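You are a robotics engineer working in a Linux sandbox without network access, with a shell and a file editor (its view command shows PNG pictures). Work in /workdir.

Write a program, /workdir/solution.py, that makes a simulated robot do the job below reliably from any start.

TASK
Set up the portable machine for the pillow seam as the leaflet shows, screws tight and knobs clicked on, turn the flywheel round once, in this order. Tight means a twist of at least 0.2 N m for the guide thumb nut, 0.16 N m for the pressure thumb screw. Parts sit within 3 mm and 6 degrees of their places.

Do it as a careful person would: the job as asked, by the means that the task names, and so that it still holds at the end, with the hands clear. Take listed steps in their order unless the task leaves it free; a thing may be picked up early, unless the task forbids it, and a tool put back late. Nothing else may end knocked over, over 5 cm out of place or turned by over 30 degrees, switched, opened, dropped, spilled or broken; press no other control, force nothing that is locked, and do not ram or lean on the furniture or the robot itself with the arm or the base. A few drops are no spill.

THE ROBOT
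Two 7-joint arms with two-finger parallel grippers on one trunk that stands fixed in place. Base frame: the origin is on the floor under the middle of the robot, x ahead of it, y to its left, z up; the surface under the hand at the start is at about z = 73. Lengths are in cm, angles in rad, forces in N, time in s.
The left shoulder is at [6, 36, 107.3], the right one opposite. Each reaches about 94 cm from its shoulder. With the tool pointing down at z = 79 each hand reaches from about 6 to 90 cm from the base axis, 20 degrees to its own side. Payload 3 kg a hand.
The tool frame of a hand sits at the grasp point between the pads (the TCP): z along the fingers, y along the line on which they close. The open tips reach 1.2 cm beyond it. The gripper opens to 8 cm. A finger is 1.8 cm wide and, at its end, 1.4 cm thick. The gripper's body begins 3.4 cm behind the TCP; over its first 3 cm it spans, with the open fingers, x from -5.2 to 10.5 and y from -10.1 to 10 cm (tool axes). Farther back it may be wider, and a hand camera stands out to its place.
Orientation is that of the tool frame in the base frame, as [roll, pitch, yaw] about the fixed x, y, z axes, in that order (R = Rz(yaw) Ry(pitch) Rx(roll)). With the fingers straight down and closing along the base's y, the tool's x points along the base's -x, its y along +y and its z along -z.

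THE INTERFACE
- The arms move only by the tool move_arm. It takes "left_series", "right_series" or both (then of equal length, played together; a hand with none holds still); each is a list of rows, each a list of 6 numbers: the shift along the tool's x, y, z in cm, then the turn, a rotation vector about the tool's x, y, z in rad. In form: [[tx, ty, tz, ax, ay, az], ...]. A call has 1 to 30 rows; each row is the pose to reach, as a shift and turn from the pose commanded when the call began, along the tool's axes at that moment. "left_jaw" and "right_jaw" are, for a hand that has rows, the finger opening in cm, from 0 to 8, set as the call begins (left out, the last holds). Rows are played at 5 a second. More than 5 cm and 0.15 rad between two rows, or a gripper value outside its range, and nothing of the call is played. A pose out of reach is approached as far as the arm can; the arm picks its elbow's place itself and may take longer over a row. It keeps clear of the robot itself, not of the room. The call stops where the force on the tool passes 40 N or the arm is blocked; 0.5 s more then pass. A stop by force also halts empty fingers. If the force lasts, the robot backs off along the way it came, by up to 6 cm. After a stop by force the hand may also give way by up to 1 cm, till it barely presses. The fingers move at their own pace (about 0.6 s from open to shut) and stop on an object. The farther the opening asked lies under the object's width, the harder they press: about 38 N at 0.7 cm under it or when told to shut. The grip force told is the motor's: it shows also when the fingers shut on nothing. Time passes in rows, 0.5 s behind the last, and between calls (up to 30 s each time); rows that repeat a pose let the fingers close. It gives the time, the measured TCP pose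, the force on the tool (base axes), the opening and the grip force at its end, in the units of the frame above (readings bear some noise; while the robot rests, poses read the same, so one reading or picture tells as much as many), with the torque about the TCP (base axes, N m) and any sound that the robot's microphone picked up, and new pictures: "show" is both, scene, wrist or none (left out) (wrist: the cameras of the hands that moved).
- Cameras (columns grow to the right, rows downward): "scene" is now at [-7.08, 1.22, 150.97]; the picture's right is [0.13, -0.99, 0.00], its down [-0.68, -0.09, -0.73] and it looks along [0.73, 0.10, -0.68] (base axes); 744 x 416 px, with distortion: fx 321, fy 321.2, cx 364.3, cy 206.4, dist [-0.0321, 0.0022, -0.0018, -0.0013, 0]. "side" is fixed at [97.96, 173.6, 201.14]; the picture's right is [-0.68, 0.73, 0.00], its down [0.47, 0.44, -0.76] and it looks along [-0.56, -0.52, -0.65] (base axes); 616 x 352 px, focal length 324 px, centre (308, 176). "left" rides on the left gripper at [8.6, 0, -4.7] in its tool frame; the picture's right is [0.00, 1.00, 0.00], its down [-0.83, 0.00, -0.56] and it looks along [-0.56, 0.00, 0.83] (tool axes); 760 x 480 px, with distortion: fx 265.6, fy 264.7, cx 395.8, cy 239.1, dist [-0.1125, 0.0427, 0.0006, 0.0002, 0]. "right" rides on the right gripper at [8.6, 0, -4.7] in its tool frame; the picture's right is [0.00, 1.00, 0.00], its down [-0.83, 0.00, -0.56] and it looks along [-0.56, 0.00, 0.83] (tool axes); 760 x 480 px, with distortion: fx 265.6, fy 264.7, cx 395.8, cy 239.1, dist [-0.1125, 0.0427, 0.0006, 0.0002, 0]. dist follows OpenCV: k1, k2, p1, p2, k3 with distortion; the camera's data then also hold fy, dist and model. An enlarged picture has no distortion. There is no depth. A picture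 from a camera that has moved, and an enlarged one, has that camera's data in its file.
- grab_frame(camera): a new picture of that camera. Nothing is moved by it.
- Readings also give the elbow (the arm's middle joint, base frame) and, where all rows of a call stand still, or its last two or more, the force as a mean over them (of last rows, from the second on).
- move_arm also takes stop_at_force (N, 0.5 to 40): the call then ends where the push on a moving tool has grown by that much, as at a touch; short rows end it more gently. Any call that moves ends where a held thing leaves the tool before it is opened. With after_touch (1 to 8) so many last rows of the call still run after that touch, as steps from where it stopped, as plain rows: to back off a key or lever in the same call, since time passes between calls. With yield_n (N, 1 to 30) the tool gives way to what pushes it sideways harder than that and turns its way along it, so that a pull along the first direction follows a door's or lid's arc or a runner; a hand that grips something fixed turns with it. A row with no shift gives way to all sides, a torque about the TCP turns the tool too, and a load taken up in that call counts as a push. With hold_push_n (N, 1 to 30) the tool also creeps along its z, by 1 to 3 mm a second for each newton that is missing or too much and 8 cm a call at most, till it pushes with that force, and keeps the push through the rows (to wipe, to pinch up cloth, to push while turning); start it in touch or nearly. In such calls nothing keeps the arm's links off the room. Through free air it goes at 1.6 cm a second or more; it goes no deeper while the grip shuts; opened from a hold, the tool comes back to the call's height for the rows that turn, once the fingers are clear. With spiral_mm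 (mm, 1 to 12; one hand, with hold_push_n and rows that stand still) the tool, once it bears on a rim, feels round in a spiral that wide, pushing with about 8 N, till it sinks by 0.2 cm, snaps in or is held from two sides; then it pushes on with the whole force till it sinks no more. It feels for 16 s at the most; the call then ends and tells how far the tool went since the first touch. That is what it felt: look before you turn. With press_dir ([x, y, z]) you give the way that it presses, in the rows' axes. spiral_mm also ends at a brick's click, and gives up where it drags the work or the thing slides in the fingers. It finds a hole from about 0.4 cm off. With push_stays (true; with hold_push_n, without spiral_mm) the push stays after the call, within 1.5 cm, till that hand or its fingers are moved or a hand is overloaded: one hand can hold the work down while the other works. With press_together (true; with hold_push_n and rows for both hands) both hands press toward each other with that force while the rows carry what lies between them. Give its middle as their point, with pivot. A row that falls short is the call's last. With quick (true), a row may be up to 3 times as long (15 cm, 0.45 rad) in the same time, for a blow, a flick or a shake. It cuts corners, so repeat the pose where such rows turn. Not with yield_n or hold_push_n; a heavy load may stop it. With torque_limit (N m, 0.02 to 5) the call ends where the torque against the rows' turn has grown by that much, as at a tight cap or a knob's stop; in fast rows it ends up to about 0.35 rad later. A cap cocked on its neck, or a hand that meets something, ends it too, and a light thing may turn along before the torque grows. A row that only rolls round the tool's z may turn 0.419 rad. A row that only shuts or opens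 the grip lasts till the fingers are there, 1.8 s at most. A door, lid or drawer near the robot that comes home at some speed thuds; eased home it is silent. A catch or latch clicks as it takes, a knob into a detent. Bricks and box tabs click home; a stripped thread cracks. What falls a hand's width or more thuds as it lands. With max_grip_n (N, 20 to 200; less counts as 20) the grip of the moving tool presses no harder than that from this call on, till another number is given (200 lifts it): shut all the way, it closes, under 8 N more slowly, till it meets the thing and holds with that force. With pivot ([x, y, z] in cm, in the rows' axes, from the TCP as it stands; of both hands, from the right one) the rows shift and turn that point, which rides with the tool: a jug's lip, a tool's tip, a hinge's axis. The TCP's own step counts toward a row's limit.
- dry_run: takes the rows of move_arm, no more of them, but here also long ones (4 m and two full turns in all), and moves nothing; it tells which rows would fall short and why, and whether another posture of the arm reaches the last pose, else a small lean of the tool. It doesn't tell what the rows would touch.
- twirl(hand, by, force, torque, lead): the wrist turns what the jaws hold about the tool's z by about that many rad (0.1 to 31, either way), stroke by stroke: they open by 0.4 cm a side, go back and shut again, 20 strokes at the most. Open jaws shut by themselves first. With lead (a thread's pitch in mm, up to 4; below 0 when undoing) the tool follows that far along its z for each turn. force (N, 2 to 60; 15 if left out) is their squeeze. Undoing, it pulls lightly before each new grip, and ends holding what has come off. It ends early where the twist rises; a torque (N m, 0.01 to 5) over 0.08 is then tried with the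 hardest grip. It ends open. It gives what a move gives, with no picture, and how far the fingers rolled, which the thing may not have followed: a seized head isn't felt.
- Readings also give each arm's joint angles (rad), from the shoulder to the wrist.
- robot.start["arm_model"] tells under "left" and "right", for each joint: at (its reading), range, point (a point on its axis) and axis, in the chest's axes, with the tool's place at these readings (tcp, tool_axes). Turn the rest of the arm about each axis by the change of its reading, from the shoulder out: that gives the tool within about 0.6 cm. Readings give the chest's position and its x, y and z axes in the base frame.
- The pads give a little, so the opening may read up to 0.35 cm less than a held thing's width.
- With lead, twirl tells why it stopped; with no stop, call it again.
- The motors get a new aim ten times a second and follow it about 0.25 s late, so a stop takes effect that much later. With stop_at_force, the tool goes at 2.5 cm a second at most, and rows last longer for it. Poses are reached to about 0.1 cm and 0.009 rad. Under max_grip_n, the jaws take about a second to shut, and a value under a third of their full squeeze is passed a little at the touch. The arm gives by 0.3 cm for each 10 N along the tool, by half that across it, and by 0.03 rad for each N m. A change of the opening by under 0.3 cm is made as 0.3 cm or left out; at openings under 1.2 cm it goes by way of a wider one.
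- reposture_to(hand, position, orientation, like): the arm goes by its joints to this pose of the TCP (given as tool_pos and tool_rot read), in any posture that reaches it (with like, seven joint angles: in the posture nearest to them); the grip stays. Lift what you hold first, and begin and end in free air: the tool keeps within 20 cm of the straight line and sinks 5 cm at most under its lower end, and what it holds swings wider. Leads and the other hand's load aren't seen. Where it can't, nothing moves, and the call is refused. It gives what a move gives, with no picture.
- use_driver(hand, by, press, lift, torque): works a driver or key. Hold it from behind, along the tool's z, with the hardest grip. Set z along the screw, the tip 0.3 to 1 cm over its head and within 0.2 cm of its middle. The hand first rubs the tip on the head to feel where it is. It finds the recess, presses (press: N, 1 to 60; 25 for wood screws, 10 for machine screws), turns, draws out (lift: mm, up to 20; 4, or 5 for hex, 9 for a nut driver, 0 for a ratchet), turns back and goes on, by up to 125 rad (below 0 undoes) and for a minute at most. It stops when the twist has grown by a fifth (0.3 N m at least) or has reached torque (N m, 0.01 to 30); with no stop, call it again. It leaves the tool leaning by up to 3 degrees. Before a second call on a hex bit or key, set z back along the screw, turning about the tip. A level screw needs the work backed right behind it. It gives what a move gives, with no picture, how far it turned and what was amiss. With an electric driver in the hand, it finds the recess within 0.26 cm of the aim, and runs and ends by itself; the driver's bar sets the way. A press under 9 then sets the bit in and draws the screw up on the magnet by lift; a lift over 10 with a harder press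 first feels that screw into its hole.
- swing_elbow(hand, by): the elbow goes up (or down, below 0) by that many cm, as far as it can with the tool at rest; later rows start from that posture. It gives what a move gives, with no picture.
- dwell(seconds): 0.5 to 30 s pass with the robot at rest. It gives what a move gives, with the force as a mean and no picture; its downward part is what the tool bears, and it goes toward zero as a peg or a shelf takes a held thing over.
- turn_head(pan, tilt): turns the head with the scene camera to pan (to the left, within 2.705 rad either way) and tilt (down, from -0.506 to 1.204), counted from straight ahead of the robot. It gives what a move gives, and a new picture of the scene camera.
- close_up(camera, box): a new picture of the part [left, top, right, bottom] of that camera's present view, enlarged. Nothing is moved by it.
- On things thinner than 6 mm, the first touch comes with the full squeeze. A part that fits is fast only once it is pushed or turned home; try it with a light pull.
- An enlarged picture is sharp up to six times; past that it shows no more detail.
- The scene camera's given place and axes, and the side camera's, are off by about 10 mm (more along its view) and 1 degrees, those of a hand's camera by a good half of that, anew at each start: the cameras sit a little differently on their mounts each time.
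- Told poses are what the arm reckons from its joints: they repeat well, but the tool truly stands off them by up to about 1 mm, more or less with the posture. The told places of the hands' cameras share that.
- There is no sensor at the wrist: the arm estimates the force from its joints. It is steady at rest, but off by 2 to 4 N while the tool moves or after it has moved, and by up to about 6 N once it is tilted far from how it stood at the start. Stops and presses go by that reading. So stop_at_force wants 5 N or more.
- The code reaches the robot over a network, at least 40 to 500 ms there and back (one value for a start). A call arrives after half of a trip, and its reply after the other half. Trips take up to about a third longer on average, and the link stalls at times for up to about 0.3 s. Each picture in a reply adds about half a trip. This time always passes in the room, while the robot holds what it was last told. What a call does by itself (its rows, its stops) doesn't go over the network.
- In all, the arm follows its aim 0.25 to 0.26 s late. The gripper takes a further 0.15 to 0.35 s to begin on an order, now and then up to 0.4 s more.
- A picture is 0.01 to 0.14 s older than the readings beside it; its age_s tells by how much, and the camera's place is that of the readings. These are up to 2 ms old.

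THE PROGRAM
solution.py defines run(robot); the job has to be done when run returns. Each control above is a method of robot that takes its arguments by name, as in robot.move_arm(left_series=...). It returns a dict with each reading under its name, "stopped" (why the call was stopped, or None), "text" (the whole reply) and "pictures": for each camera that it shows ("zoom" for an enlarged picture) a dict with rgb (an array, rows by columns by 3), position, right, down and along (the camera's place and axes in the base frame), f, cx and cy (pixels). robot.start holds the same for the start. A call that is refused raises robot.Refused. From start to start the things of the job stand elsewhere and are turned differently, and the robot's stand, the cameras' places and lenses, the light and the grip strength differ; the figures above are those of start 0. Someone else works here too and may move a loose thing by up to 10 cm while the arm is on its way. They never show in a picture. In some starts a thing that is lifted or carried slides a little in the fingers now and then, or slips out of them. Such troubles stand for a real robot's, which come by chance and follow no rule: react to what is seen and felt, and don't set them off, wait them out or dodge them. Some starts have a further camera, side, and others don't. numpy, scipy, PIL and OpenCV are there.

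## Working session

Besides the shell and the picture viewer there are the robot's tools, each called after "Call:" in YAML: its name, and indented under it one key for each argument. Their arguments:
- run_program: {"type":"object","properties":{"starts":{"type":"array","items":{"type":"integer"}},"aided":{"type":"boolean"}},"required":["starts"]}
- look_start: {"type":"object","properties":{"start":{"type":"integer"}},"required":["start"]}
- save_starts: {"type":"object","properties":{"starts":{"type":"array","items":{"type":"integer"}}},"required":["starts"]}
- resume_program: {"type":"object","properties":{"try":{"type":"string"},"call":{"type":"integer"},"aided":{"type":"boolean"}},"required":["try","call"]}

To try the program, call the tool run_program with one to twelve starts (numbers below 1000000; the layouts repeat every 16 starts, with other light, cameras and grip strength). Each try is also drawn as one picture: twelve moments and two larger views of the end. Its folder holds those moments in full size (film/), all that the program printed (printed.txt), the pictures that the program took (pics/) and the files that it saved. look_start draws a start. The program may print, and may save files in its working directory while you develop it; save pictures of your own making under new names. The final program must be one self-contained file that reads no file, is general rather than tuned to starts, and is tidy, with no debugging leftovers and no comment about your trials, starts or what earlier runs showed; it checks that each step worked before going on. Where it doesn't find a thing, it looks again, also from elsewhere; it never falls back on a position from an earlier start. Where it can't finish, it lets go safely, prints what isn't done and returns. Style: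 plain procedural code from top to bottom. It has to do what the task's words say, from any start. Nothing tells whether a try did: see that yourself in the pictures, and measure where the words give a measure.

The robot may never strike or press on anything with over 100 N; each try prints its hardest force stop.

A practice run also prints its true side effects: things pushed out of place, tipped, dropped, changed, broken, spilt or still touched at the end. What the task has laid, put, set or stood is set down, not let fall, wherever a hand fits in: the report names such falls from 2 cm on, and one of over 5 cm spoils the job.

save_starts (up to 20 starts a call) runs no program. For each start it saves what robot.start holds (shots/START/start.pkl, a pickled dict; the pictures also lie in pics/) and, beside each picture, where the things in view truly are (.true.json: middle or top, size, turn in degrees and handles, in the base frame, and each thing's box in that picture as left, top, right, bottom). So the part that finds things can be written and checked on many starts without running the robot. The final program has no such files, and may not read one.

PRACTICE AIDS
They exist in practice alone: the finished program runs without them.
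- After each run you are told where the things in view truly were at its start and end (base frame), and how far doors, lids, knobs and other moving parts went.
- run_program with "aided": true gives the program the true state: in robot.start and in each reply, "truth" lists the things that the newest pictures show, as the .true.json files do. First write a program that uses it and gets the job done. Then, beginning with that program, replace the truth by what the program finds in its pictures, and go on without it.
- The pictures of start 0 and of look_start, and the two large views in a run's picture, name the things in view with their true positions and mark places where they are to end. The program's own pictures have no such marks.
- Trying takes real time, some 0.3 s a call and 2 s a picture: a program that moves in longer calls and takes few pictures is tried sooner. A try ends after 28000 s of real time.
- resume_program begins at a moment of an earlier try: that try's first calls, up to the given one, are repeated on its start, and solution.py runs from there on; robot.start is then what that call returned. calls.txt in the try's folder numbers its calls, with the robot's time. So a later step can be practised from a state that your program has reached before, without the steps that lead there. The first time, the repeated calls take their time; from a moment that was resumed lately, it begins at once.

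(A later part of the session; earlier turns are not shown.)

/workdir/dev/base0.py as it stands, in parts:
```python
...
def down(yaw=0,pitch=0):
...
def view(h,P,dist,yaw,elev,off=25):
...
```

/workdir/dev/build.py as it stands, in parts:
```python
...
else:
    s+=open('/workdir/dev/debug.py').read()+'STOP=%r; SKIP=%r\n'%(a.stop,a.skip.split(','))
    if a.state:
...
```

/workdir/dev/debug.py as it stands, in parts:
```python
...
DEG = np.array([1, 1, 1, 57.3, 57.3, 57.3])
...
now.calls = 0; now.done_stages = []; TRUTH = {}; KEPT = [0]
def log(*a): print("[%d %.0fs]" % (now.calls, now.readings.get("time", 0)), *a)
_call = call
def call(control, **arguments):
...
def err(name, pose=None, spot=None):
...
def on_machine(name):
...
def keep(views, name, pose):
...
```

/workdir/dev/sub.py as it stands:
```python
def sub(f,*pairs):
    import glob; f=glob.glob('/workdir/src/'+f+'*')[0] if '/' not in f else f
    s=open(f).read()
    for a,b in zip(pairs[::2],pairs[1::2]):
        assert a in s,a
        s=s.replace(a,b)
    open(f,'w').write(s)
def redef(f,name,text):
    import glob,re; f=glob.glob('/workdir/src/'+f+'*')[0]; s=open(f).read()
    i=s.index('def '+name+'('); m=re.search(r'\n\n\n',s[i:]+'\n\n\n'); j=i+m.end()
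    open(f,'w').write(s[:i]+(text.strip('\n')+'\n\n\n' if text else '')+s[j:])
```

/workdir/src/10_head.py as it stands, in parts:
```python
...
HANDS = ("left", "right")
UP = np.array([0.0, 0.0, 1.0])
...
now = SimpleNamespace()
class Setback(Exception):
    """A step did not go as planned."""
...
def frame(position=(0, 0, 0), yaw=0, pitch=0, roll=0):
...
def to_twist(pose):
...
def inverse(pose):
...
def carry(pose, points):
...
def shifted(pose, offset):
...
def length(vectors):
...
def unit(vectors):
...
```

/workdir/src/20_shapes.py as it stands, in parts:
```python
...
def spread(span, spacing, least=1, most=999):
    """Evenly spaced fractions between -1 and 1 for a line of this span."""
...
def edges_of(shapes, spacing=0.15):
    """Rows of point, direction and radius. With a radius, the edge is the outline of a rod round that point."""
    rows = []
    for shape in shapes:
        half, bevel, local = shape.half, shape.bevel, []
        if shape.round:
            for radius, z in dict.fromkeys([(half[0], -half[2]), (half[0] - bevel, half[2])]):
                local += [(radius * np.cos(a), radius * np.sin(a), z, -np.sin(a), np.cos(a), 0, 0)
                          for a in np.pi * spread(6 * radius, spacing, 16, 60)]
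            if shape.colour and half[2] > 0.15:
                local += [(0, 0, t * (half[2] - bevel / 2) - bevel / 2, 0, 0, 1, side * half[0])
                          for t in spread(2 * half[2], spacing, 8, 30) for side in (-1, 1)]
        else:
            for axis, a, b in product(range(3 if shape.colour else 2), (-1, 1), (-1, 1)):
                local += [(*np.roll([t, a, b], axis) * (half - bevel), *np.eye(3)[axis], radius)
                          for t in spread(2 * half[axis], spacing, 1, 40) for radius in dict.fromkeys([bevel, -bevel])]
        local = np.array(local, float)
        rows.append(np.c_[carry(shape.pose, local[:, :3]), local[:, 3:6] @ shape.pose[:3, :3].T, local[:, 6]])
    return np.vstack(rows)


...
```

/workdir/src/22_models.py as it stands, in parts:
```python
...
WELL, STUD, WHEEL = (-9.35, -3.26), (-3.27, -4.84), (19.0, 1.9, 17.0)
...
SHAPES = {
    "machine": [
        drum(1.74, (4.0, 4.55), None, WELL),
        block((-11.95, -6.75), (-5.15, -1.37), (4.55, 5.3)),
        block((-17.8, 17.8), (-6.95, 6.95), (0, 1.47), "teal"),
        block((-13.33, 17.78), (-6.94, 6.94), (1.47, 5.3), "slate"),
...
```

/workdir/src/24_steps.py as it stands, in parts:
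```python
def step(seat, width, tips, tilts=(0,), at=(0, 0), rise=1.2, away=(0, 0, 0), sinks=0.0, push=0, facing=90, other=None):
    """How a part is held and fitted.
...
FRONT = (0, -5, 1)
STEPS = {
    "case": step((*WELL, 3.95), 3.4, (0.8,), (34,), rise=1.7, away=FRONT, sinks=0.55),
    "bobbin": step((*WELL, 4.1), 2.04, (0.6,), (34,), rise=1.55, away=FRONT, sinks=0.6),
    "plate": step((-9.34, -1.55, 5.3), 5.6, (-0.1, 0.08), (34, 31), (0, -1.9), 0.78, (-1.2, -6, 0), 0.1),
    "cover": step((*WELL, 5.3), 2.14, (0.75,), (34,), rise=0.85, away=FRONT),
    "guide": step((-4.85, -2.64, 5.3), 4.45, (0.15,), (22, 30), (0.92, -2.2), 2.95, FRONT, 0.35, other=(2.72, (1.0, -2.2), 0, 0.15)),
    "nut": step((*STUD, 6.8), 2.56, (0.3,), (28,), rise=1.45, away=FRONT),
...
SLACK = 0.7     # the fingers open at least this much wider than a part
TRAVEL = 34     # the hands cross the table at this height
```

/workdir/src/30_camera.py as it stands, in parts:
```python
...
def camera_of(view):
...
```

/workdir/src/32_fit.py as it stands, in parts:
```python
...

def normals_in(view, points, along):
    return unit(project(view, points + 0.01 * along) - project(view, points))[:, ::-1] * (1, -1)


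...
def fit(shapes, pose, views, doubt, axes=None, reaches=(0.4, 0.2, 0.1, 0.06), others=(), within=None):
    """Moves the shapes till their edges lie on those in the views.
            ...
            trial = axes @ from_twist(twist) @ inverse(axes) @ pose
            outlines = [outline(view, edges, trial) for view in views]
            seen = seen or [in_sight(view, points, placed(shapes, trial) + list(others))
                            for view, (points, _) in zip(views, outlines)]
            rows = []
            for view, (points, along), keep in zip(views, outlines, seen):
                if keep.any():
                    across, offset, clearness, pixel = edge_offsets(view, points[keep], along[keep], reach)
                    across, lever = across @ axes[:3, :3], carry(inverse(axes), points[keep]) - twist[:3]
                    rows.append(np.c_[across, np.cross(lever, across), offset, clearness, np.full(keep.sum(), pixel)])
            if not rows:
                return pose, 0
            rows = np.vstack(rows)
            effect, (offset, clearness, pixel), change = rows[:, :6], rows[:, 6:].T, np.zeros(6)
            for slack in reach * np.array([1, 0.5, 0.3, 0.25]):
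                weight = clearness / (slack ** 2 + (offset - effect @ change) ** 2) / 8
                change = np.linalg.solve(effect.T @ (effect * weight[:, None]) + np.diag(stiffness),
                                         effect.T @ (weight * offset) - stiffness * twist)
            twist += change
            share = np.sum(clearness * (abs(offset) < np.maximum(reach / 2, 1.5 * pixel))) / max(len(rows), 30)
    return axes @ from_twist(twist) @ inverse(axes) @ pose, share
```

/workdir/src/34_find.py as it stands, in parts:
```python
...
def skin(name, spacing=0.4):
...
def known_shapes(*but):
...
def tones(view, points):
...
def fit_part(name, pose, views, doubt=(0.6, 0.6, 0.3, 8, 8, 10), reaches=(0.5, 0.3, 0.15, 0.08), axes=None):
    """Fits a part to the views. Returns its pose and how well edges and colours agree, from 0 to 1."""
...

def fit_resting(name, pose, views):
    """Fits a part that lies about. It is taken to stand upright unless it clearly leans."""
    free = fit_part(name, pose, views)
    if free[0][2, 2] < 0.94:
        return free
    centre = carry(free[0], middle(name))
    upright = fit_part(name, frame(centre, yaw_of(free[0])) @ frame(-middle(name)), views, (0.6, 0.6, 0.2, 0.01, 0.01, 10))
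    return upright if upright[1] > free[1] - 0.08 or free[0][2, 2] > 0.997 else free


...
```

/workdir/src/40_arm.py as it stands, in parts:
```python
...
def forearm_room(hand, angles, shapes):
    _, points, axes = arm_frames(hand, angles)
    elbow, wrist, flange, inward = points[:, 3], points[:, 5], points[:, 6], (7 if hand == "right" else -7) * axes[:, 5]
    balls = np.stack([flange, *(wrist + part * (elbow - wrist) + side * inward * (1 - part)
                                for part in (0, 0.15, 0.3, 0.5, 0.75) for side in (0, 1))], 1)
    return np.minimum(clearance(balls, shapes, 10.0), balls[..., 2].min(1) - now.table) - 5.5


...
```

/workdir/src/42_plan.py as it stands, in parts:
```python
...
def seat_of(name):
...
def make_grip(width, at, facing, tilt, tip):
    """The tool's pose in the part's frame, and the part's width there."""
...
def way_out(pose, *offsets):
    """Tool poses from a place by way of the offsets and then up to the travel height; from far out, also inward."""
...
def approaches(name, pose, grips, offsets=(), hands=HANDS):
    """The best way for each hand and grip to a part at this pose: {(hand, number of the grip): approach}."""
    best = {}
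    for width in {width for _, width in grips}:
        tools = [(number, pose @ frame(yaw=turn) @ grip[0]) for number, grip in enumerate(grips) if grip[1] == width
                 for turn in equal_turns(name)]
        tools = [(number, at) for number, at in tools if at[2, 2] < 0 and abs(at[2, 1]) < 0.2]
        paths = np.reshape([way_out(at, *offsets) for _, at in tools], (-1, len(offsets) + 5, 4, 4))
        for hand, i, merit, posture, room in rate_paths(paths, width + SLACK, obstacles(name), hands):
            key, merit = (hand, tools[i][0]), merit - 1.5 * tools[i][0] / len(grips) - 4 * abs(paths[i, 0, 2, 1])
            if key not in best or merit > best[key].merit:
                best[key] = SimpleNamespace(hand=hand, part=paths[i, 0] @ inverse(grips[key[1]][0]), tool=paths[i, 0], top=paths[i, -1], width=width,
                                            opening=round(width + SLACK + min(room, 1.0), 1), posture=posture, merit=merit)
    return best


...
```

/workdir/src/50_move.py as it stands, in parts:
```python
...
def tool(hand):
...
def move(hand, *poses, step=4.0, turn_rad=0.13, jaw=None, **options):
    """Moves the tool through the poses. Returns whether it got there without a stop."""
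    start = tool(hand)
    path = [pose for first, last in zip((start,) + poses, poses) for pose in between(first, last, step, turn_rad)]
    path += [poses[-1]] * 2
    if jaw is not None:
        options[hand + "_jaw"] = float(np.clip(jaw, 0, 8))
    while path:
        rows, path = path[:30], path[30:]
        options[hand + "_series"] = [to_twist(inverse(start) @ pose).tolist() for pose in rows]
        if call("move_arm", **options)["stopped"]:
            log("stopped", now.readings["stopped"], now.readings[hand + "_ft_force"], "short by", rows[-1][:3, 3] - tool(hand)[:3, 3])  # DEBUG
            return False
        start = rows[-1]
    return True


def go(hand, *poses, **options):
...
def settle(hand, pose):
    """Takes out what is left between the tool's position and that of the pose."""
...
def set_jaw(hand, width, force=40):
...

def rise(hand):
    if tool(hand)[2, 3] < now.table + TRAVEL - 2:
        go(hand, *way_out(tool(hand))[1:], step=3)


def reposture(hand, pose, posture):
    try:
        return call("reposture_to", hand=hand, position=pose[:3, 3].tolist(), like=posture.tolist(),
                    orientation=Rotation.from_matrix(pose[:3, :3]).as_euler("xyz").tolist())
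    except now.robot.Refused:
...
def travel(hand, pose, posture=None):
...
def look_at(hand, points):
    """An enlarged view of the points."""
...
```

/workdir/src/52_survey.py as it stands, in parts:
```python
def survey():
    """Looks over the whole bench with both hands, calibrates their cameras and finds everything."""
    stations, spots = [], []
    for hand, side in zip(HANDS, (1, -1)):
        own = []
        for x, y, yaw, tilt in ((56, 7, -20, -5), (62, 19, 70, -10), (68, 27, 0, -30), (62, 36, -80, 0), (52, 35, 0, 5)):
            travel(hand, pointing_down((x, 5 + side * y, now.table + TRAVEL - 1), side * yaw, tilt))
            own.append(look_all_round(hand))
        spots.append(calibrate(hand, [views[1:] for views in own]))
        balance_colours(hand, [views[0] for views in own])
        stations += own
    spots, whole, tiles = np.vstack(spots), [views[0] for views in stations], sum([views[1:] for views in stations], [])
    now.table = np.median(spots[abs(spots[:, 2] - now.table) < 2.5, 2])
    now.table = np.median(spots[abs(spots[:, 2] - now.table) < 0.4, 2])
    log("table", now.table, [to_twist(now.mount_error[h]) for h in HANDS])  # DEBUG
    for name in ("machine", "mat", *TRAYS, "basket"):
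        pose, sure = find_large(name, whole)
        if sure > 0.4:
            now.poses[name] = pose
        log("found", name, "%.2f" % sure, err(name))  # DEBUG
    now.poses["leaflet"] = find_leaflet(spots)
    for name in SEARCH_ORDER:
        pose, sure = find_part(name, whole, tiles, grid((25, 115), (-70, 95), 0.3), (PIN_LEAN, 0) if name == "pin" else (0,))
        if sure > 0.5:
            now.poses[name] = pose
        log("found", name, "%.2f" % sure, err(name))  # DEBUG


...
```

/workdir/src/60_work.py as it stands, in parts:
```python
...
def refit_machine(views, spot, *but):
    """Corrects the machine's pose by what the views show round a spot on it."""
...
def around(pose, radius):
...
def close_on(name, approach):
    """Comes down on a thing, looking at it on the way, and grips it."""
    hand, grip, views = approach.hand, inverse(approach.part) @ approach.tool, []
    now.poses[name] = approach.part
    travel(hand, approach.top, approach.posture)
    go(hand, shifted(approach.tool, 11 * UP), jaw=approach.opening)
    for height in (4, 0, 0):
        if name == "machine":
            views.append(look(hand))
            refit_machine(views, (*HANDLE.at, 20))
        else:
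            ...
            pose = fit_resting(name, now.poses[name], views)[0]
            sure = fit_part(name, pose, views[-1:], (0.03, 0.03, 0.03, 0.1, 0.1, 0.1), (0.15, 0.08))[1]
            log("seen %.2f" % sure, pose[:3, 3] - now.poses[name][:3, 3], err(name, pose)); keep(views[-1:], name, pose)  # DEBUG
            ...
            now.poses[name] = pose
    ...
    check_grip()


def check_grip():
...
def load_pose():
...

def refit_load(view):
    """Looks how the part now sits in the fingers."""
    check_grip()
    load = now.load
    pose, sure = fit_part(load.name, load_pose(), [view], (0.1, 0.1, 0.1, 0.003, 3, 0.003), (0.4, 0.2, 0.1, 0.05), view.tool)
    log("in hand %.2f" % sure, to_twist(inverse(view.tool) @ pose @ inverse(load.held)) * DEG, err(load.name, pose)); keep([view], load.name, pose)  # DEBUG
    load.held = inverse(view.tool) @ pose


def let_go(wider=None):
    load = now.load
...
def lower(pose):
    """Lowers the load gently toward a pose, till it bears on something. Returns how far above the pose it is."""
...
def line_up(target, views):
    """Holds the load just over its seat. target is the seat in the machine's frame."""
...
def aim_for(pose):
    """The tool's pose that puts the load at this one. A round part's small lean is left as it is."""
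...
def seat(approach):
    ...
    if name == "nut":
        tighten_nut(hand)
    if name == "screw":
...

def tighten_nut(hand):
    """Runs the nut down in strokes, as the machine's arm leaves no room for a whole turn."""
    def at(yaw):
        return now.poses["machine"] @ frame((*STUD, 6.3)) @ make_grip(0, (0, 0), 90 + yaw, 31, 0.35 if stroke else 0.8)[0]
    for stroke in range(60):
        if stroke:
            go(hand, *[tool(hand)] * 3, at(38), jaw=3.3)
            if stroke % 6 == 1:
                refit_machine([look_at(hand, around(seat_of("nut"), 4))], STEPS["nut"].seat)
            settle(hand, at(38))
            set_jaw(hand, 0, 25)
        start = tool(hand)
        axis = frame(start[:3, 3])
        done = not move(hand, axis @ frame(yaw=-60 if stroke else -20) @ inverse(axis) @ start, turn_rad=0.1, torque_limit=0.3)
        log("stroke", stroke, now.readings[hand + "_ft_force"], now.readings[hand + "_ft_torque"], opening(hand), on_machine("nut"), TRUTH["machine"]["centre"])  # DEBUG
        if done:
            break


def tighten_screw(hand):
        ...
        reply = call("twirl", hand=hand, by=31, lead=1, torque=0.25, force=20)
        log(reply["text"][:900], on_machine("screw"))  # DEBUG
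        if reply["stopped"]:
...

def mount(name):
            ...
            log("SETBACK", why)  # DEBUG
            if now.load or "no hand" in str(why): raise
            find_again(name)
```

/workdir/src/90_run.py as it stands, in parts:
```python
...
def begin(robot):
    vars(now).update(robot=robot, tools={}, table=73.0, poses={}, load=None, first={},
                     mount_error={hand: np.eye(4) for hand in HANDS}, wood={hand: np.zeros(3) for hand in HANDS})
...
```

Call:
resume_program:
  try: "021_start8"
  call: 311
  aided: true

```text
start 8: the program ran to its end; ended at 452 s after 3 calls; force stops 0; side effects: pm machine is still touched; picture: runs/022_start8/film.png
truly, at the start (base frame, cm): portable machine middle [69.7, 0.1, 84.2], turned -126.0 degrees; bobbin case middle [56.8, 28.0, 74.4], turned -90.0 degrees; wound bobbin middle [56.8, 34.0, 74.3], turned -90.0 degrees; throat plate middle [66.3, 28.5, 74.7], turned -90.0 degrees; bobbin cover middle [56.8, 39.7, 74.5], turned -90.0 degrees; half-inch edge guide middle [77.6, 29.0, 74.3], turned -90.0 degrees; bed extension middle [74.2, 39.0, 75.6], turned -90.0 degrees; spool felt middle [71.8, -28.5, 74.7], turned -90.0 degrees; top spool middle [58.9, -34.8, 75.9], turned 42.0 degrees; spare bobbin middle [58.7, -42.7, 73.6], turned -107.0 degrees; guide thumb nut middle [62.5, 38.5, 74.4], turned -90.0 degrees; pressure thumb screw middle [79.2, -36.5, 74.5], turned -90.0 degrees; tension knob middle [70.1, -22.3, 73.8], turned 99.0 degrees; width knob middle [86.0, -29.1, 73.8], turned 111.0 degrees; spool holder pin middle [75.3, -33.8, 74.5], turned 49.0 degrees; spool cap middle [63.8, -29.7, 74.3], turned -160.0 degrees
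truly, at the end (base frame, cm): portable machine middle [66.3, 4.0, 84.2], turned -90.0 degrees; bobbin case middle [62.9, 13.3, 77.5], turned -179.0 degrees; wound bobbin middle [62.9, 13.3, 77.6], turned 179.0 degrees; throat plate middle [64.6, 13.7, 78.8], turned -90.0 degrees; bobbin cover middle [56.1, 34.6, 74.5], turned -90.0 degrees; half-inch edge guide middle [77.6, 29.0, 74.3], turned -90.0 degrees; bed extension middle [74.2, 39.0, 75.6], turned -90.0 degrees; spool felt middle [71.8, -28.5, 74.7], turned -90.0 degrees; top spool middle [58.9, -34.8, 75.9], turned 42.0 degrees; spare bobbin middle [58.7, -42.7, 73.6], turned -107.0 degrees; guide thumb nut middle [62.5, 38.5, 74.4], turned -90.0 degrees; pressure thumb screw middle [79.2, -36.5, 74.5], turned -90.0 degrees; tension knob middle [70.1, -22.3, 73.8], turned 99.0 degrees; width knob middle [86.0, -29.1, 73.8], turned 111.0 degrees; spool holder pin middle [75.3, -33.8, 74.5], turned 49.0 degrees; spool cap middle [63.8, -29.7, 74.3], turned -160.0 degrees
truly, parts that move: flywheel turns from 0 (shut) to 360 (open) degrees: 0 at the start, 0 to 0 on the way, 0 at the end; portable needle bar slides from -30 (shut) to 2 (open) mm: -0.1 at the start, -0.1 to -0.1 on the way, -0.1 at the end
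time: 450.1
left_tool_pos: [75.52, 27.87, 75.04]
left_tool_rot: [3.138, 0.003, 1.567]
left_ft_force: [-0.9, -2.3, 0.1]
left_mean force: [-0.95, -2.22, 0.05]
left_ft_torque: [0.04, -0.12, -0.12]
left_grip_width: 4.41
left_gripper_force: 0.0
left_joint angles: [0.112, 0.92, 0.005, 1.524, -0.002, 0.693, -1.457]
left_elbow: [36.0, 32.63, 119.9]
right_tool_pos: [39.97, -45.96, 107.11]
right_tool_rot: [3.138, 0.002, 3.138]
right_ft_force: [-0.8, 1.0, -0.7]
right_mean force: [-0.8, 0.95, -0.79]
right_ft_torque: [-0.14, -0.01, -0.14]
right_grip_width: 2.88
right_gripper_force: 0.1
right_joint angles: [-0.225, -0.613, -0.058, 2.655, -0.033, 1.098, -0.255]
right_elbow: [-5.2, -33.89, 137.92]
left join
[[  5.99  35.99 107.3 ]
 [  5.99  35.99 107.3 ]
 [ 30.97  33.19 126.44]
 [ 35.93  32.59 119.88]
 [ 66.7   28.95  95.75]
 [ 66.7   28.95  95.75]
 [ 75.49  27.89  85.09]] [[ 0.    0.   -1.  ]
 [ 0.11  0.99  0.  ]
 [-0.79  0.09 -0.61]
 [ 0.11  0.99 -0.  ]
 [-0.64  0.08  0.77]
 [ 0.12  0.99 -0.  ]
 [-0.    0.    1.  ]] [0.62]
{'basket': (array([86.41, 57.08, 73.07]), -1), 'leaflet': (array([ 92.11, -27.26,  73.1 ]), 3), 'extension': (array([74.19, 39.05, 73.72]), 90), 'machine': (array([66.22,  4.06, 72.89]), -90)}
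```

```bash
cd /workdir && python3 dev/mont.py /tmp/m.png 2 1 0 runs/022_start8/pics/*zoom.png
```

```text
(no output)
```

View /tmp/m.png

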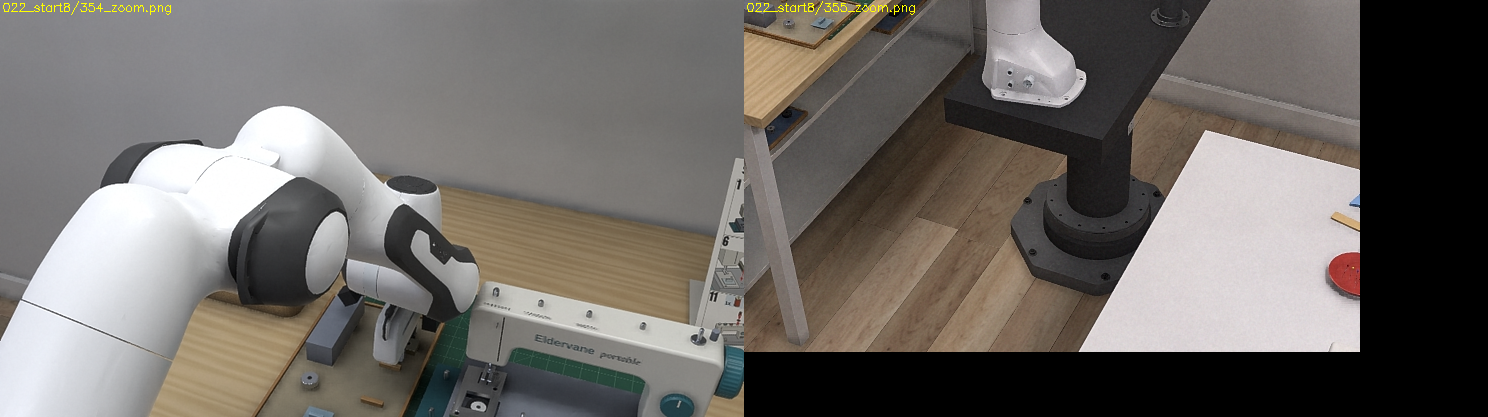

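```bash
cd /workdir && python3 - <<'E'
exec(open('dev/sub.py').read())
sub('dev/debug.py','def log(*a): print("[%d %.0fs]" % (now.calls, now.readings.get("time", 0)), *a)',
 'def log(*a):\n    with open("log.txt", "a") as f: print("[%d %.0fs]" % (now.calls, now.readings.get("time", 0)), *a, file=f)')
sub('40','(7 if hand == "right" else -7)','(8.2 if hand == "right" else -8.2)')
sub('20','for t in spread(2 * half[axis], spacing, 1, 40)','for t in spread(2 * half[axis], spacing / 2, 1, 40)')
redef('32','normals_in','')
sub('32','''                    across, lever = across @ axes[:3, :3], carry(inverse(axes), points[keep]) - twist[:3]
                    rows.append(np.c_[across, np.cross(lever, across), offset, clearness, np.full(keep.sum(), pixel)])''',
'''                    across, lever = across @ axes[:3, :3], carry(inverse(axes), points[keep]) - twist[:3]
                    broadside = length(np.cross(along[keep], unit(points[keep] - camera_of(view)[:3, 3])))
                    rows.append(np.c_[across, np.cross(lever, across), offset, clearness, broadside, np.full(keep.sum(), pixel)])''',
'(offset, clearness, pixel), change','(offset, clearness, broadside, pixel), change',
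'weight = clearness / (slack','weight = clearness * broadside ** 2 / (slack')
open('src/30_camera.py','a').write('''def centre_camera(hand, views):
    """Corrects the camera's place sideways, so that the two open fingers mirror each other."""
    def shades(points):
        return np.median([tones(view, carry(view.tool, points))[:, 2] for view in views], 0)

    finger = np.array(list(product([0.5], views[0].opening / 2 + np.arange(-0.8, 2.2, 0.04), np.arange(-0.6, 1.8, 0.08))))
    shift = max(np.arange(-0.2, 0.2, 0.01),
                key=lambda y: np.corrcoef(shades(finger + (0, y, 0)), shades(finger * (1, -1, 1) + (0, y, 0)))[0, 1])
    log("centre", hand, "%.2f" % shift)  # DEBUG
    now.mount_error[hand] = frame((-shift, 0, 0)) @ now.mount_error[hand]
''')
sub('52','''        log("found", name, "%.2f" % sure, err(name))  # DEBUG


def find_again''','''        log("found", name, "%.2f" % sure, err(name))  # DEBUG
    for hand in HANDS:
        centre_camera(hand, [view for view in whole if view.hand == hand])


def find_again''')
sub('24','"cover": step((*WELL, 5.3), 2.14, (0.75,)','"cover": step((*WELL, 5.3), 2.14, (0.98,)')
sub('42','''                best[key] = SimpleNamespace(hand=hand, part=paths[i, 0] @ inverse(grips[key[1]][0]), tool=paths[i, 0], top=paths[i, -1], width=width,
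                                            opening=round(width + SLACK + min(room, 1.0), 1), posture=posture, merit=merit)''',
'''                best[key] = SimpleNamespace(hand=hand, part=paths[i, 0] @ inverse(grips[key[1]][0]), tool=paths[i, 0],
                                            offsets=offsets, top=paths[i, -1], posture=posture, merit=merit,
                                            width=width, opening=round(width + SLACK + min(room, 1.0), 1))''')
sub('50','log("stopped", now.readings["stopped"],','log("stopped", now.readings["stopped"][11:50],')
redef('50','rise','''
def rise(hand):
    """Takes the hand back out the way it came, and up to the travel height."""
    if now.way_back[hand]:
        go(hand, *now.way_back.pop(hand), step=1)
    now.way_back[hand] = []
    if tool(hand)[2, 3] < now.table + TRAVEL - 2:
        go(hand, *way_out(tool(hand))[1:], step=3)
''')
sub('50','''    if now.way_back[hand]:
        go(hand, *now.way_back.pop(hand), step=1)
    now.way_back[hand] = []
''','''    if hand in now.way_back:
        go(hand, *now.way_back.pop(hand), step=1)
''')
sub('90','load=None, first={},','load=None, first={}, way_back={},')
sub('60','''sure = fit_part(name, pose, views[-1:], (0.03, 0.03, 0.03, 0.1, 0.1, 0.1), (0.15, 0.08))[1]''','sure = agreement(name, pose, views[-1:])')
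sub('34','def fit_resting(','''def agreement(name, pose, views):
    """The share of a thing's edges that the views show where the pose puts them."""
    return fit(SHAPES[name], pose, views, (0.03, 0.03, 0.03, 0.1, 0.1, 0.1), None, (0.15, 0.08), known_shapes(name))[1]


def fit_resting(''')
redef('60','refit_load','''
def refit_load(view):
    """Looks how the part now sits in the fingers."""
    check_grip()
    load = now.load
    pose, sure = fit(SHAPES[load.name], load_pose(), [view], (0.15, 0.005, 0.15, 0.003, 3, 0.003), view.tool,
                     (0.4, 0.2, 0.1, 0.07), known_shapes(load.name))
    log("in hand %.2f" % sure, to_twist(inverse(view.tool) @ pose @ inverse(load.held))[::2] * DEG[::2], err(load.name, pose)); keep([view], load.name, pose)  # DEBUG
    load.held = inverse(view.tool) @ pose
''')
redef('60','seat','''
def hover(pose):
    """Brings the load exactly to a pose."""
    hand = now.load.hand
    go(hand, aim_for(pose), stop_at_force=10)
    settle(hand, shifted(tool(hand), pose[:3, 3] - load_pose()[:3, 3]))


def send_home():
    """Lowers the load onto its seat, and pushes if that takes a push. Returns whether it got there."""
    name, hand, way = now.load.name, now.load.hand, STEPS[now.load.name]
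    gap = lower(shifted(seat_of(name), way.sinks * UP))
    if way.push:
        move(hand, *[tool(hand)] * 8, hold_push_n=way.push, press_dir=(-UP @ tool(hand)[:3, :3]).tolist())
        log("pushed", load_pose()[:3, 3] - seat_of(name)[:3, 3], now.readings[hand + "_ft_force"])  # DEBUG
        return bool(now.readings.get("heard"))
    return gap < 0.22


def seat(approach):
    """Carries the load to its seat, lines it up by sight and sends it home."""
    name, hand, way = now.load.name, approach.hand, STEPS[now.load.name]
    target = inverse(now.poses["machine"]) @ shifted(approach.part, -way.sinks * UP)
    now.load.planned = approach.tool
    axes, views = now.poses["machine"][:3, :3], []
    travel(hand, approach.top, approach.posture)
    over = shifted(now.poses["machine"] @ target, way.rise * UP)
    for height in (8, 1):
        go(hand, shifted(aim_for(over), axes @ way.away + height * UP), step=3)
        over = line_up(target, views)
    now.way_back[hand] = [shifted(aim_for(over), axes[:, :count] @ way.away[:count]) for count in range(4)]
    go(hand, *now.way_back[hand][::-1], stop_at_force=10)
    for trial in ((0, 0), (0, 0.13), (0, -0.13), (0.13, 0), (-0.13, 0)):
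        over = line_up(target, views)
        hover(shifted(over, axes[:, :2] @ trial))
        if send_home():
            break
        go(hand, aim_for(over), step=0.5)
    else:
        raise Setback(f"the {name} does not go home")
    if name == "nut":
        tighten_nut(hand)
    if name == "screw":
        tighten_screw(hand)
    let_go(approach.opening)
    go(hand, shifted(tool(hand), (way.rise + 0.3) * UP), step=1)
    views = [look_at(hand, carry(seat_of(name), skin(name)))]
    go(hand, *now.way_back[hand][1:], shifted(now.way_back.pop(hand)[-1], 7 * UP), step=2)
    views.append(look_at(hand, np.vstack([carry(seat_of(name), skin(name)), around(seat_of(name), 3.2)])))
    refit_machine(views[1:], way.seat)
    pose, sure = fit(SHAPES[name], now.poses["machine"] @ target, views, (0.2, 0.2, 0.4, 5, 5, 5), None, (0.4, 0.2, 0.1, 0.08),
                     known_shapes(name))
    log("SEATED", name, "%.2f" % sure, to_twist(inverse(seat_of(name)) @ pose) * DEG, "true", on_machine(name)); keep(views, name, pose)  # DEBUG
    now.poses[name] = seat_of(name)
''')
redef('60','tighten_nut','''
def tighten_nut(hand):
    """Runs the nut down in strokes, as the machine's arm leaves no room for a whole turn."""
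    axis, stops = frame(tool(hand)[:3, 3]), 0
    move(hand, axis @ frame(yaw=-20) @ inverse(axis) @ tool(hand), turn_rad=0.1)
    first, last = (seat_of("nut") @ make_grip(0, (0, 0), 90 + yaw, 31, 0.0)[0] for yaw in (38, -22))
    for _ in range(60):
        go(hand, *[tool(hand)] * 3, first, jaw=3.3)
        set_jaw(hand, 0, 30)
        stops = 0 if move(hand, last, turn_rad=0.08, torque_limit=0.5) else stops + 1
        log("stroke", now.readings[hand + "_ft_force"], now.readings[hand + "_ft_torque"], opening(hand), on_machine("nut"), TRUTH and TRUTH["machine"]["centre"], TRUTH and TRUTH["machine"]["yaw"])  # DEBUG
        if stops == 2:
            log(TRUTH.get("nut"))  # DEBUG
            return
    raise Setback("the nut does not come tight")
''')
sub('60','''            if now.load or "no hand" in str(why): raise
            find_again(name)''','''            if now.load or "no hand" in str(why): raise
            find_again(name)
    raise Setback(f"the {name} could not be fitted")''')
sub('60','log(reply["text"][:900], on_machine("screw"))','log(reply["stopped"], reply.get("fingers rolled"), on_machine("screw"))')
E
cat src/30_camera.py | tail -18 | head -8; python3 dev/build.py
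```

```text
    for tolerance in (0.01, 0.003, 0.001, 0.0005):
        twist = least_squares(lambda t: meet_rays(pairs, from_twist(t))[0], twist, loss="arctan",
                              f_scale=2 * tolerance, x_scale=[1, 1, 1, 0.03, 0.03, 0.03], max_nfev=40).x
    misses, spots = meet_rays(pairs, from_twist(twist))
    now.mount_error[hand] = from_twist(twist)
    return spots[abs(misses) < 0.0015]
```

Call:
run_program:
  starts: [8]
  aided: true

```text
start 8: the program crashed; ended at 523 s after 312 calls; force stops 0; side effects: pm guide is still touched; picture: runs/023_start8/film.png
truly, at the start (base frame, cm): portable machine middle [69.7, 0.1, 84.2], turned -126.0 degrees; bobbin case middle [56.8, 28.0, 74.4], turned -90.0 degrees; wound bobbin middle [56.8, 34.0, 74.3], turned -90.0 degrees; throat plate middle [66.3, 28.5, 74.7], turned -90.0 degrees; bobbin cover middle [56.8, 39.7, 74.5], turned -90.0 degrees; half-inch edge guide middle [77.6, 29.0, 74.3], turned -90.0 degrees; bed extension middle [74.2, 39.0, 75.6], turned -90.0 degrees; spool felt middle [71.8, -28.5, 74.7], turned -90.0 degrees; top spool middle [58.9, -34.8, 75.9], turned 42.0 degrees; spare bobbin middle [58.7, -42.7, 73.6], turned -107.0 degrees; guide thumb nut middle [62.5, 38.5, 74.4], turned -90.0 degrees; pressure thumb screw middle [79.2, -36.5, 74.5], turned -90.0 degrees; tension knob middle [70.1, -22.3, 73.8], turned 99.0 degrees; width knob middle [86.0, -29.1, 73.8], turned 111.0 degrees; spool holder pin middle [75.3, -33.8, 74.5], turned 49.0 degrees; spool cap middle [63.8, -29.7, 74.3], turned -160.0 degrees
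truly, at the end (base frame, cm): portable machine middle [66.3, 4.2, 84.2], turned -91.0 degrees; throat plate middle [64.7, 13.6, 78.4], turned -90.0 degrees; bobbin cover middle [63.1, 13.6, 79.0], turned -90.0 degrees; half-inch edge guide middle [63.6, 9.1, 81.7], turned -90.0 degrees; bed extension middle [74.2, 39.0, 75.6], turned -90.0 degrees; spool felt middle [71.8, -28.5, 74.7], turned -90.0 degrees; top spool middle [58.9, -34.8, 75.9], turned 42.0 degrees; spare bobbin middle [58.7, -42.7, 73.6], turned -107.0 degrees; guide thumb nut middle [62.5, 38.5, 74.4], turned -90.0 degrees; pressure thumb screw middle [79.2, -36.5, 74.5], turned -90.0 degrees; tension knob middle [70.1, -22.3, 73.8], turned 99.0 degrees; width knob middle [86.0, -29.1, 73.8], turned 111.0 degrees; spool holder pin middle [75.3, -33.8, 74.5], turned 49.0 degrees; spool cap middle [63.8, -29.7, 74.3], turned -160.0 degrees; flywheel middle [67.9, -15.1, 89.8], turned to 0.0 degrees (shut 0.0, open 360.0); bed parts tray middle [68.0, 33.5, 73.7], turned -90.0 degrees
truly, parts that move: flywheel turns from 0 (shut) to 360 (open) degrees: 0 at the start, 0 to 0 on the way, 0 at the end
Traceback (most recent call last):
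  File "solution.py", line 1403, in run
    mount(name)
    ~~~~~^^^^^^
  File "solution.py", line 1371, in mount
    return seat(put)
  File "solution.py", line 1321, in seat
    raise Setback(f"the {name} does not go home")
<run_path>.Setback: the guide does not go home
```

```bash
cd /workdir && grep -E "centre|SEATED|SETBACK|lowered|!!|refused" runs/023_start8/log.txt | cut -c1-150; sed -n '/===== guide/,$p' runs/023_start8/log.txt | grep -vE "lowered|stopped|seen" | head -24 | cut -c1-150; R=runs/023_start8; python3 dev/mont.py /tmp/m.png 2 1 0 $(ls $R/k*guide* | tail -7 | head -3) $(ls $R/k*guide* | tail -1)
```

```text
[72 51s] centre left 0.12
[72 51s] centre right -0.10
[118 168s] lowered [-0.04  0.07  0.04] [-2.7, -1.0, 2.7] ERR [-0.01  0.05  0.11] tilt 0/0
[123 176s] SEATED case 0.43 [ 0.04  0.05 -0.05  6.38 -0.32  0.01] true [ 0.05  0.06 -0.12] yaw -60 tilt 0
[148 220s] lowered [ 0.06  0.13 -0.01] [-0.4, 0.1, 3.0] ERR [-0.18  0.12  0.06] tilt 0/0
[153 231s] SEATED bobbin 0.58 [-0.03 -0.15  0.17  1.16 -0.12  0.  ] true [ 0.01 -0.1  -0.08] yaw -45 tilt 0
[179 282s] lowered [ 0.06 -0.01  0.14] [-0.9, -1.0, 0.2] ERR [ 0.08 -0.13 -0.03] tilt 0/0
[184 289s] SEATED plate 0.90 [-0.01  0.   -0.01  0.02  0.04  0.35] true [-0.03 -0.21 -0.15] yaw 1 tilt 0
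[202 327s] lowered [-0.01  0.04 -0.01] [-0.6, -1.6, 0.1] ERR [-0.01 -0.07  0.03] tilt 0/1
[231 380s] lowered [ 0.04 -0.02 -0.03] [-1.0, 0.1, 2.7] ERR [0.   0.07 0.08] tilt 0/0
[236 386s] SEATED cover 0.84 [-0.    0.06 -0.02 -0.16  0.16  0.74] true [ 0.01 -0.2  -0.09] yaw 1 tilt 0
[257 432s] lowered [-0.1  -0.02 -0.  ] [-2.6, -1.6, 3.3] ERR [ 0.   -0.12 -0.05] tilt 0/2
[285 486s] lowered [-0.04 -0.01  2.2 ] [0.0, -1.3, -0.5] ERR [ 0.1  -0.1  -0.03] tilt 0/0
[292 494s] lowered [ 0.14 -0.09  2.24] [1.0, -0.6, -0.5] ERR [ 0.06 -0.09 -0.01] tilt 0/0
[298 502s] lowered [-0.14 -0.01  2.23] [0.0, -0.9, 0.2] ERR [ 0.11 -0.1  -0.03] tilt 1/1
[304 510s] lowered [ 0.04 -0.21  2.24] [-0.1, -0.6, -1.6] ERR [ 0.11 -0.1  -0.03] tilt 0/0
[311 521s] lowered [0.08 0.15 0.25] [0.5, -3.4, 0.6] ERR [ 0.17 -0.04 -0.03] tilt 0/0
[312 523s] SETBACK the guide does not go home
[236 386s] ===== guide
[236 386s] plan guide l(75,28) y90 t-20 m6.2 l(62,53) y89 t-20 m6.6 False
[249 418s] gripped 2.76 2.72
[251 420s] in hand 0.86 [-0.04 -0.02  1.04] ERR [0.15 0.03 0.  ] tilt 1/0
[255 428s] in hand 0.85 [ 0.03 -0.05  1.08] ERR [ 0.14 -0.08 -0.04] tilt 2/0
[258 434s] plan guide l(62,53) y-1 t22 m7.6 l(61,8) y-1 t22 m3.7 True
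[270 459s] gripped 4.32 4.45
[272 461s] in hand 0.78 [-0.05  0.01  0.09] ERR [ 0.1  -0.14 -0.01] tilt 0/0
[276 471s] in hand 0.76 [-0.   -0.    0.11] ERR [-0.01 -0.05 -0.05] tilt 0/0
[276 471s] machine 0.81 [ 0.19 -0.03 -0.09 -0.01 -0.   -0.03] ERR [-0.23 -0.09 -0.06] yaw 0.4
[278 473s] in hand 0.71 [-0.    0.   -0.03] ERR [ 0.03 -0.13 -0.05] tilt 0/0
[278 473s] machine 0.65 [ 0.    0.03 -0.03 -0.    0.01  0.05] ERR [-0.2  -0.09 -0.09] yaw 0.5
[280 478s] in hand 0.72 [-0.03  0.02 -0.09] ERR [ 0.05 -0.09  0.01] tilt 0/0
[280 478s] machine 0.63 [ 0.    0.    0.   -0.    0.01  0.02] ERR [-0.2  -0.09 -0.09] yaw 0.5
[287 487s] in hand 0.73 [-0. -0.  0.] ERR [ 0.11 -0.11 -0.05] tilt 0/0
[287 487s] machine 0.61 [-0.    0.08 -0.03 -0.02  0.01  0.1 ] ERR [-0.12 -0.09 -0.12] yaw 0.6
[294 496s] in hand 0.76 [-0.02  0.01  0.02] ERR [ 0.12 -0.14 -0.04] tilt 0/0
[294 496s] machine 0.62 [-0.    0.02 -0.01 -0.03  0.01  0.04] ERR [-0.1  -0.09 -0.12] yaw 0.7
[300 504s] in hand 0.76 [-0.    0.   -0.01] ERR [ 0.09 -0.15  0.04] tilt 0/0
[300 504s] machine 0.61 [-0.    0.02 -0.01 -0.03  0.01  0.04] ERR [-0.08 -0.09 -0.13] yaw 0.7
[306 511s] in hand 0.78 [-0.01  0.    0.03] ERR [ 0.1  -0.12 -0.05] tilt 0/0
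[306 511s] machine 0.62 [-0.    0.02 -0.01 -0.04  0.01  0.03] ERR [-0.06 -0.08 -0.14] yaw 0.7
[312 523s] SETBACK the guide does not go home
```

View /tmp/m.png

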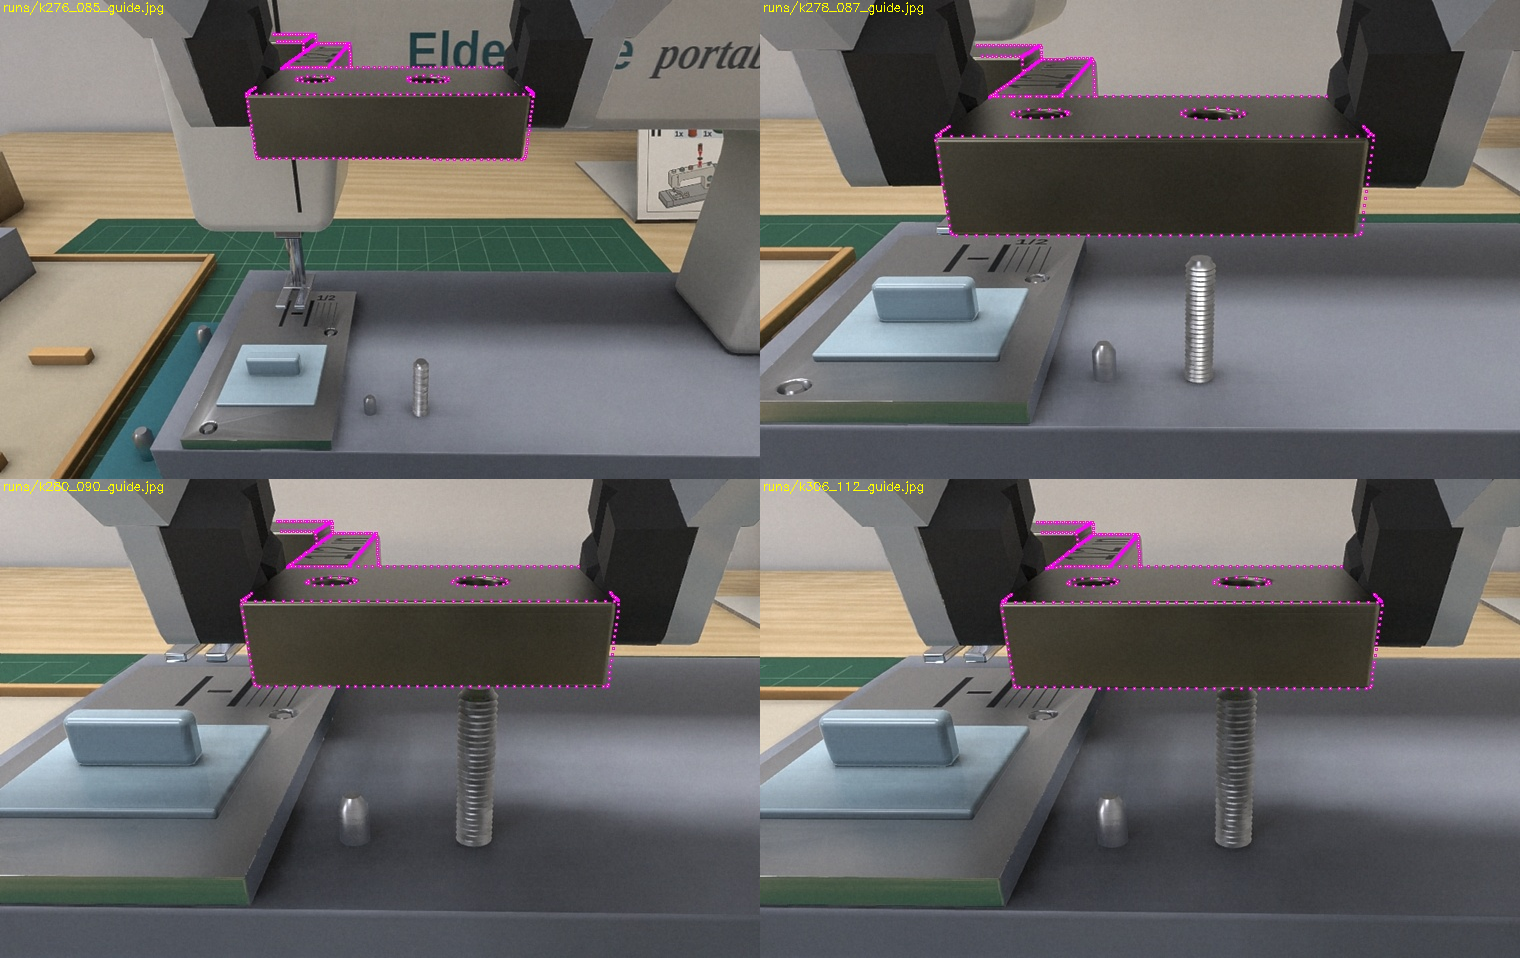

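```bash
cd /workdir && python3 - <<'E'
exec(open('dev/sub.py').read())
sub('24','2.95, FRONT, 0.35,','2.95, FRONT, 0.55,')
redef('60','send_home','''
def press(force, **options):
    """Presses the load straight down. Returns whether something was heard."""
    hand = now.load.hand
    move(hand, *[tool(hand)] * 8, hold_push_n=force, press_dir=(-UP @ tool(hand)[:3, :3]).tolist(), **options)
    log("pressed", force, load_pose()[:3, 3] - seat_of(now.load.name)[:3, 3], now.readings[hand + "_ft_force"], now.readings["stopped"], [l for l in now.readings["text"].splitlines() if not l.startswith(("left", "right", "chest", "head", "time", "truth", "stopped"))])  # DEBUG
    return bool(now.readings.get("heard"))


def send_home():
    """Lowers the load onto its seat, feeling for it if need be. Returns whether it got there."""
    way = STEPS[now.load.name]
    end = shifted(seat_of(now.load.name), way.sinks * UP)
    gap = lower(end)
    if gap > 0.22:
        press(8, spiral_mm=3.5)
        gap = lower(end)
    if way.push:
        return press(way.push)
    return gap < 0.22
''')
sub('50','if call("move_arm", **options)["stopped"]:\n            log("stopped", now.readings["stopped"][11:50],','if call("move_arm", **options)["stopped"]:\n            log("stopped", now.readings["stopped"][11:60],')
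E
python3 dev/build.py --state runs/023_start8/state_guide.pkl
```

```text
resume at call 236
```

Call:
resume_program:
  try: "023_start8"
  call: 236
  aided: true

```text
start 8: the program crashed; ended at 1152 s after 266 calls; force stops 0; side effects: pm nut is still touched; picture: runs/024_start8/film.png
truly, at the start (base frame, cm): portable machine middle [69.7, 0.1, 84.2], turned -126.0 degrees; bobbin case middle [56.8, 28.0, 74.4], turned -90.0 degrees; wound bobbin middle [56.8, 34.0, 74.3], turned -90.0 degrees; throat plate middle [66.3, 28.5, 74.7], turned -90.0 degrees; bobbin cover middle [56.8, 39.7, 74.5], turned -90.0 degrees; half-inch edge guide middle [77.6, 29.0, 74.3], turned -90.0 degrees; bed extension middle [74.2, 39.0, 75.6], turned -90.0 degrees; spool felt middle [71.8, -28.5, 74.7], turned -90.0 degrees; top spool middle [58.9, -34.8, 75.9], turned 42.0 degrees; spare bobbin middle [58.7, -42.7, 73.6], turned -107.0 degrees; guide thumb nut middle [62.5, 38.5, 74.4], turned -90.0 degrees; pressure thumb screw middle [79.2, -36.5, 74.5], turned -90.0 degrees; tension knob middle [70.1, -22.3, 73.8], turned 99.0 degrees; width knob middle [86.0, -29.1, 73.8], turned 111.0 degrees; spool holder pin middle [75.3, -33.8, 74.5], turned 49.0 degrees; spool cap middle [63.8, -29.7, 74.3], turned -160.0 degrees
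truly, at the end (base frame, cm): portable machine middle [66.4, 4.2, 84.2], turned -91.0 degrees; bobbin case middle [63.3, 13.7, 77.5], turned -150.0 degrees; wound bobbin middle [63.3, 13.7, 77.6], turned -136.0 degrees; throat plate middle [65.0, 13.7, 78.4], turned -91.0 degrees; bobbin cover middle [63.3, 13.8, 79.0], turned -91.0 degrees; half-inch edge guide middle [63.7, 9.2, 78.8], turned -92.0 degrees; bed extension middle [74.4, 39.1, 75.6], turned -90.0 degrees; spool felt middle [71.8, -28.5, 74.7], turned -90.0 degrees; top spool middle [58.9, -34.8, 75.9], turned 42.0 degrees; spare bobbin middle [58.7, -42.7, 73.6], turned -107.0 degrees; guide thumb nut middle [61.6, 7.6, 79.9], turned -68.0 degrees; pressure thumb screw middle [79.2, -36.5, 74.5], turned -90.0 degrees; tension knob middle [70.1, -22.3, 73.8], turned 99.0 degrees; width knob middle [86.0, -29.1, 73.8], turned 111.0 degrees; spool holder pin middle [75.3, -33.8, 74.5], turned 49.0 degrees; spool cap middle [63.8, -29.7, 74.3], turned -160.0 degrees
Traceback (most recent call last):
  File "solution.py", line 1413, in run
    mount(name)
    ~~~~~^^^^^^
  File "solution.py", line 1381, in mount
    return seat(put)
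  File "solution.py", line 1333, in seat
    tighten_nut(hand)
    ~~~~~~~~~~~^^^^^^
  File "solution.py", line 1361, in tighten_nut
    raise Setback("the nut does not come tight")
<run_path>.Setback: the nut does not come tight
```

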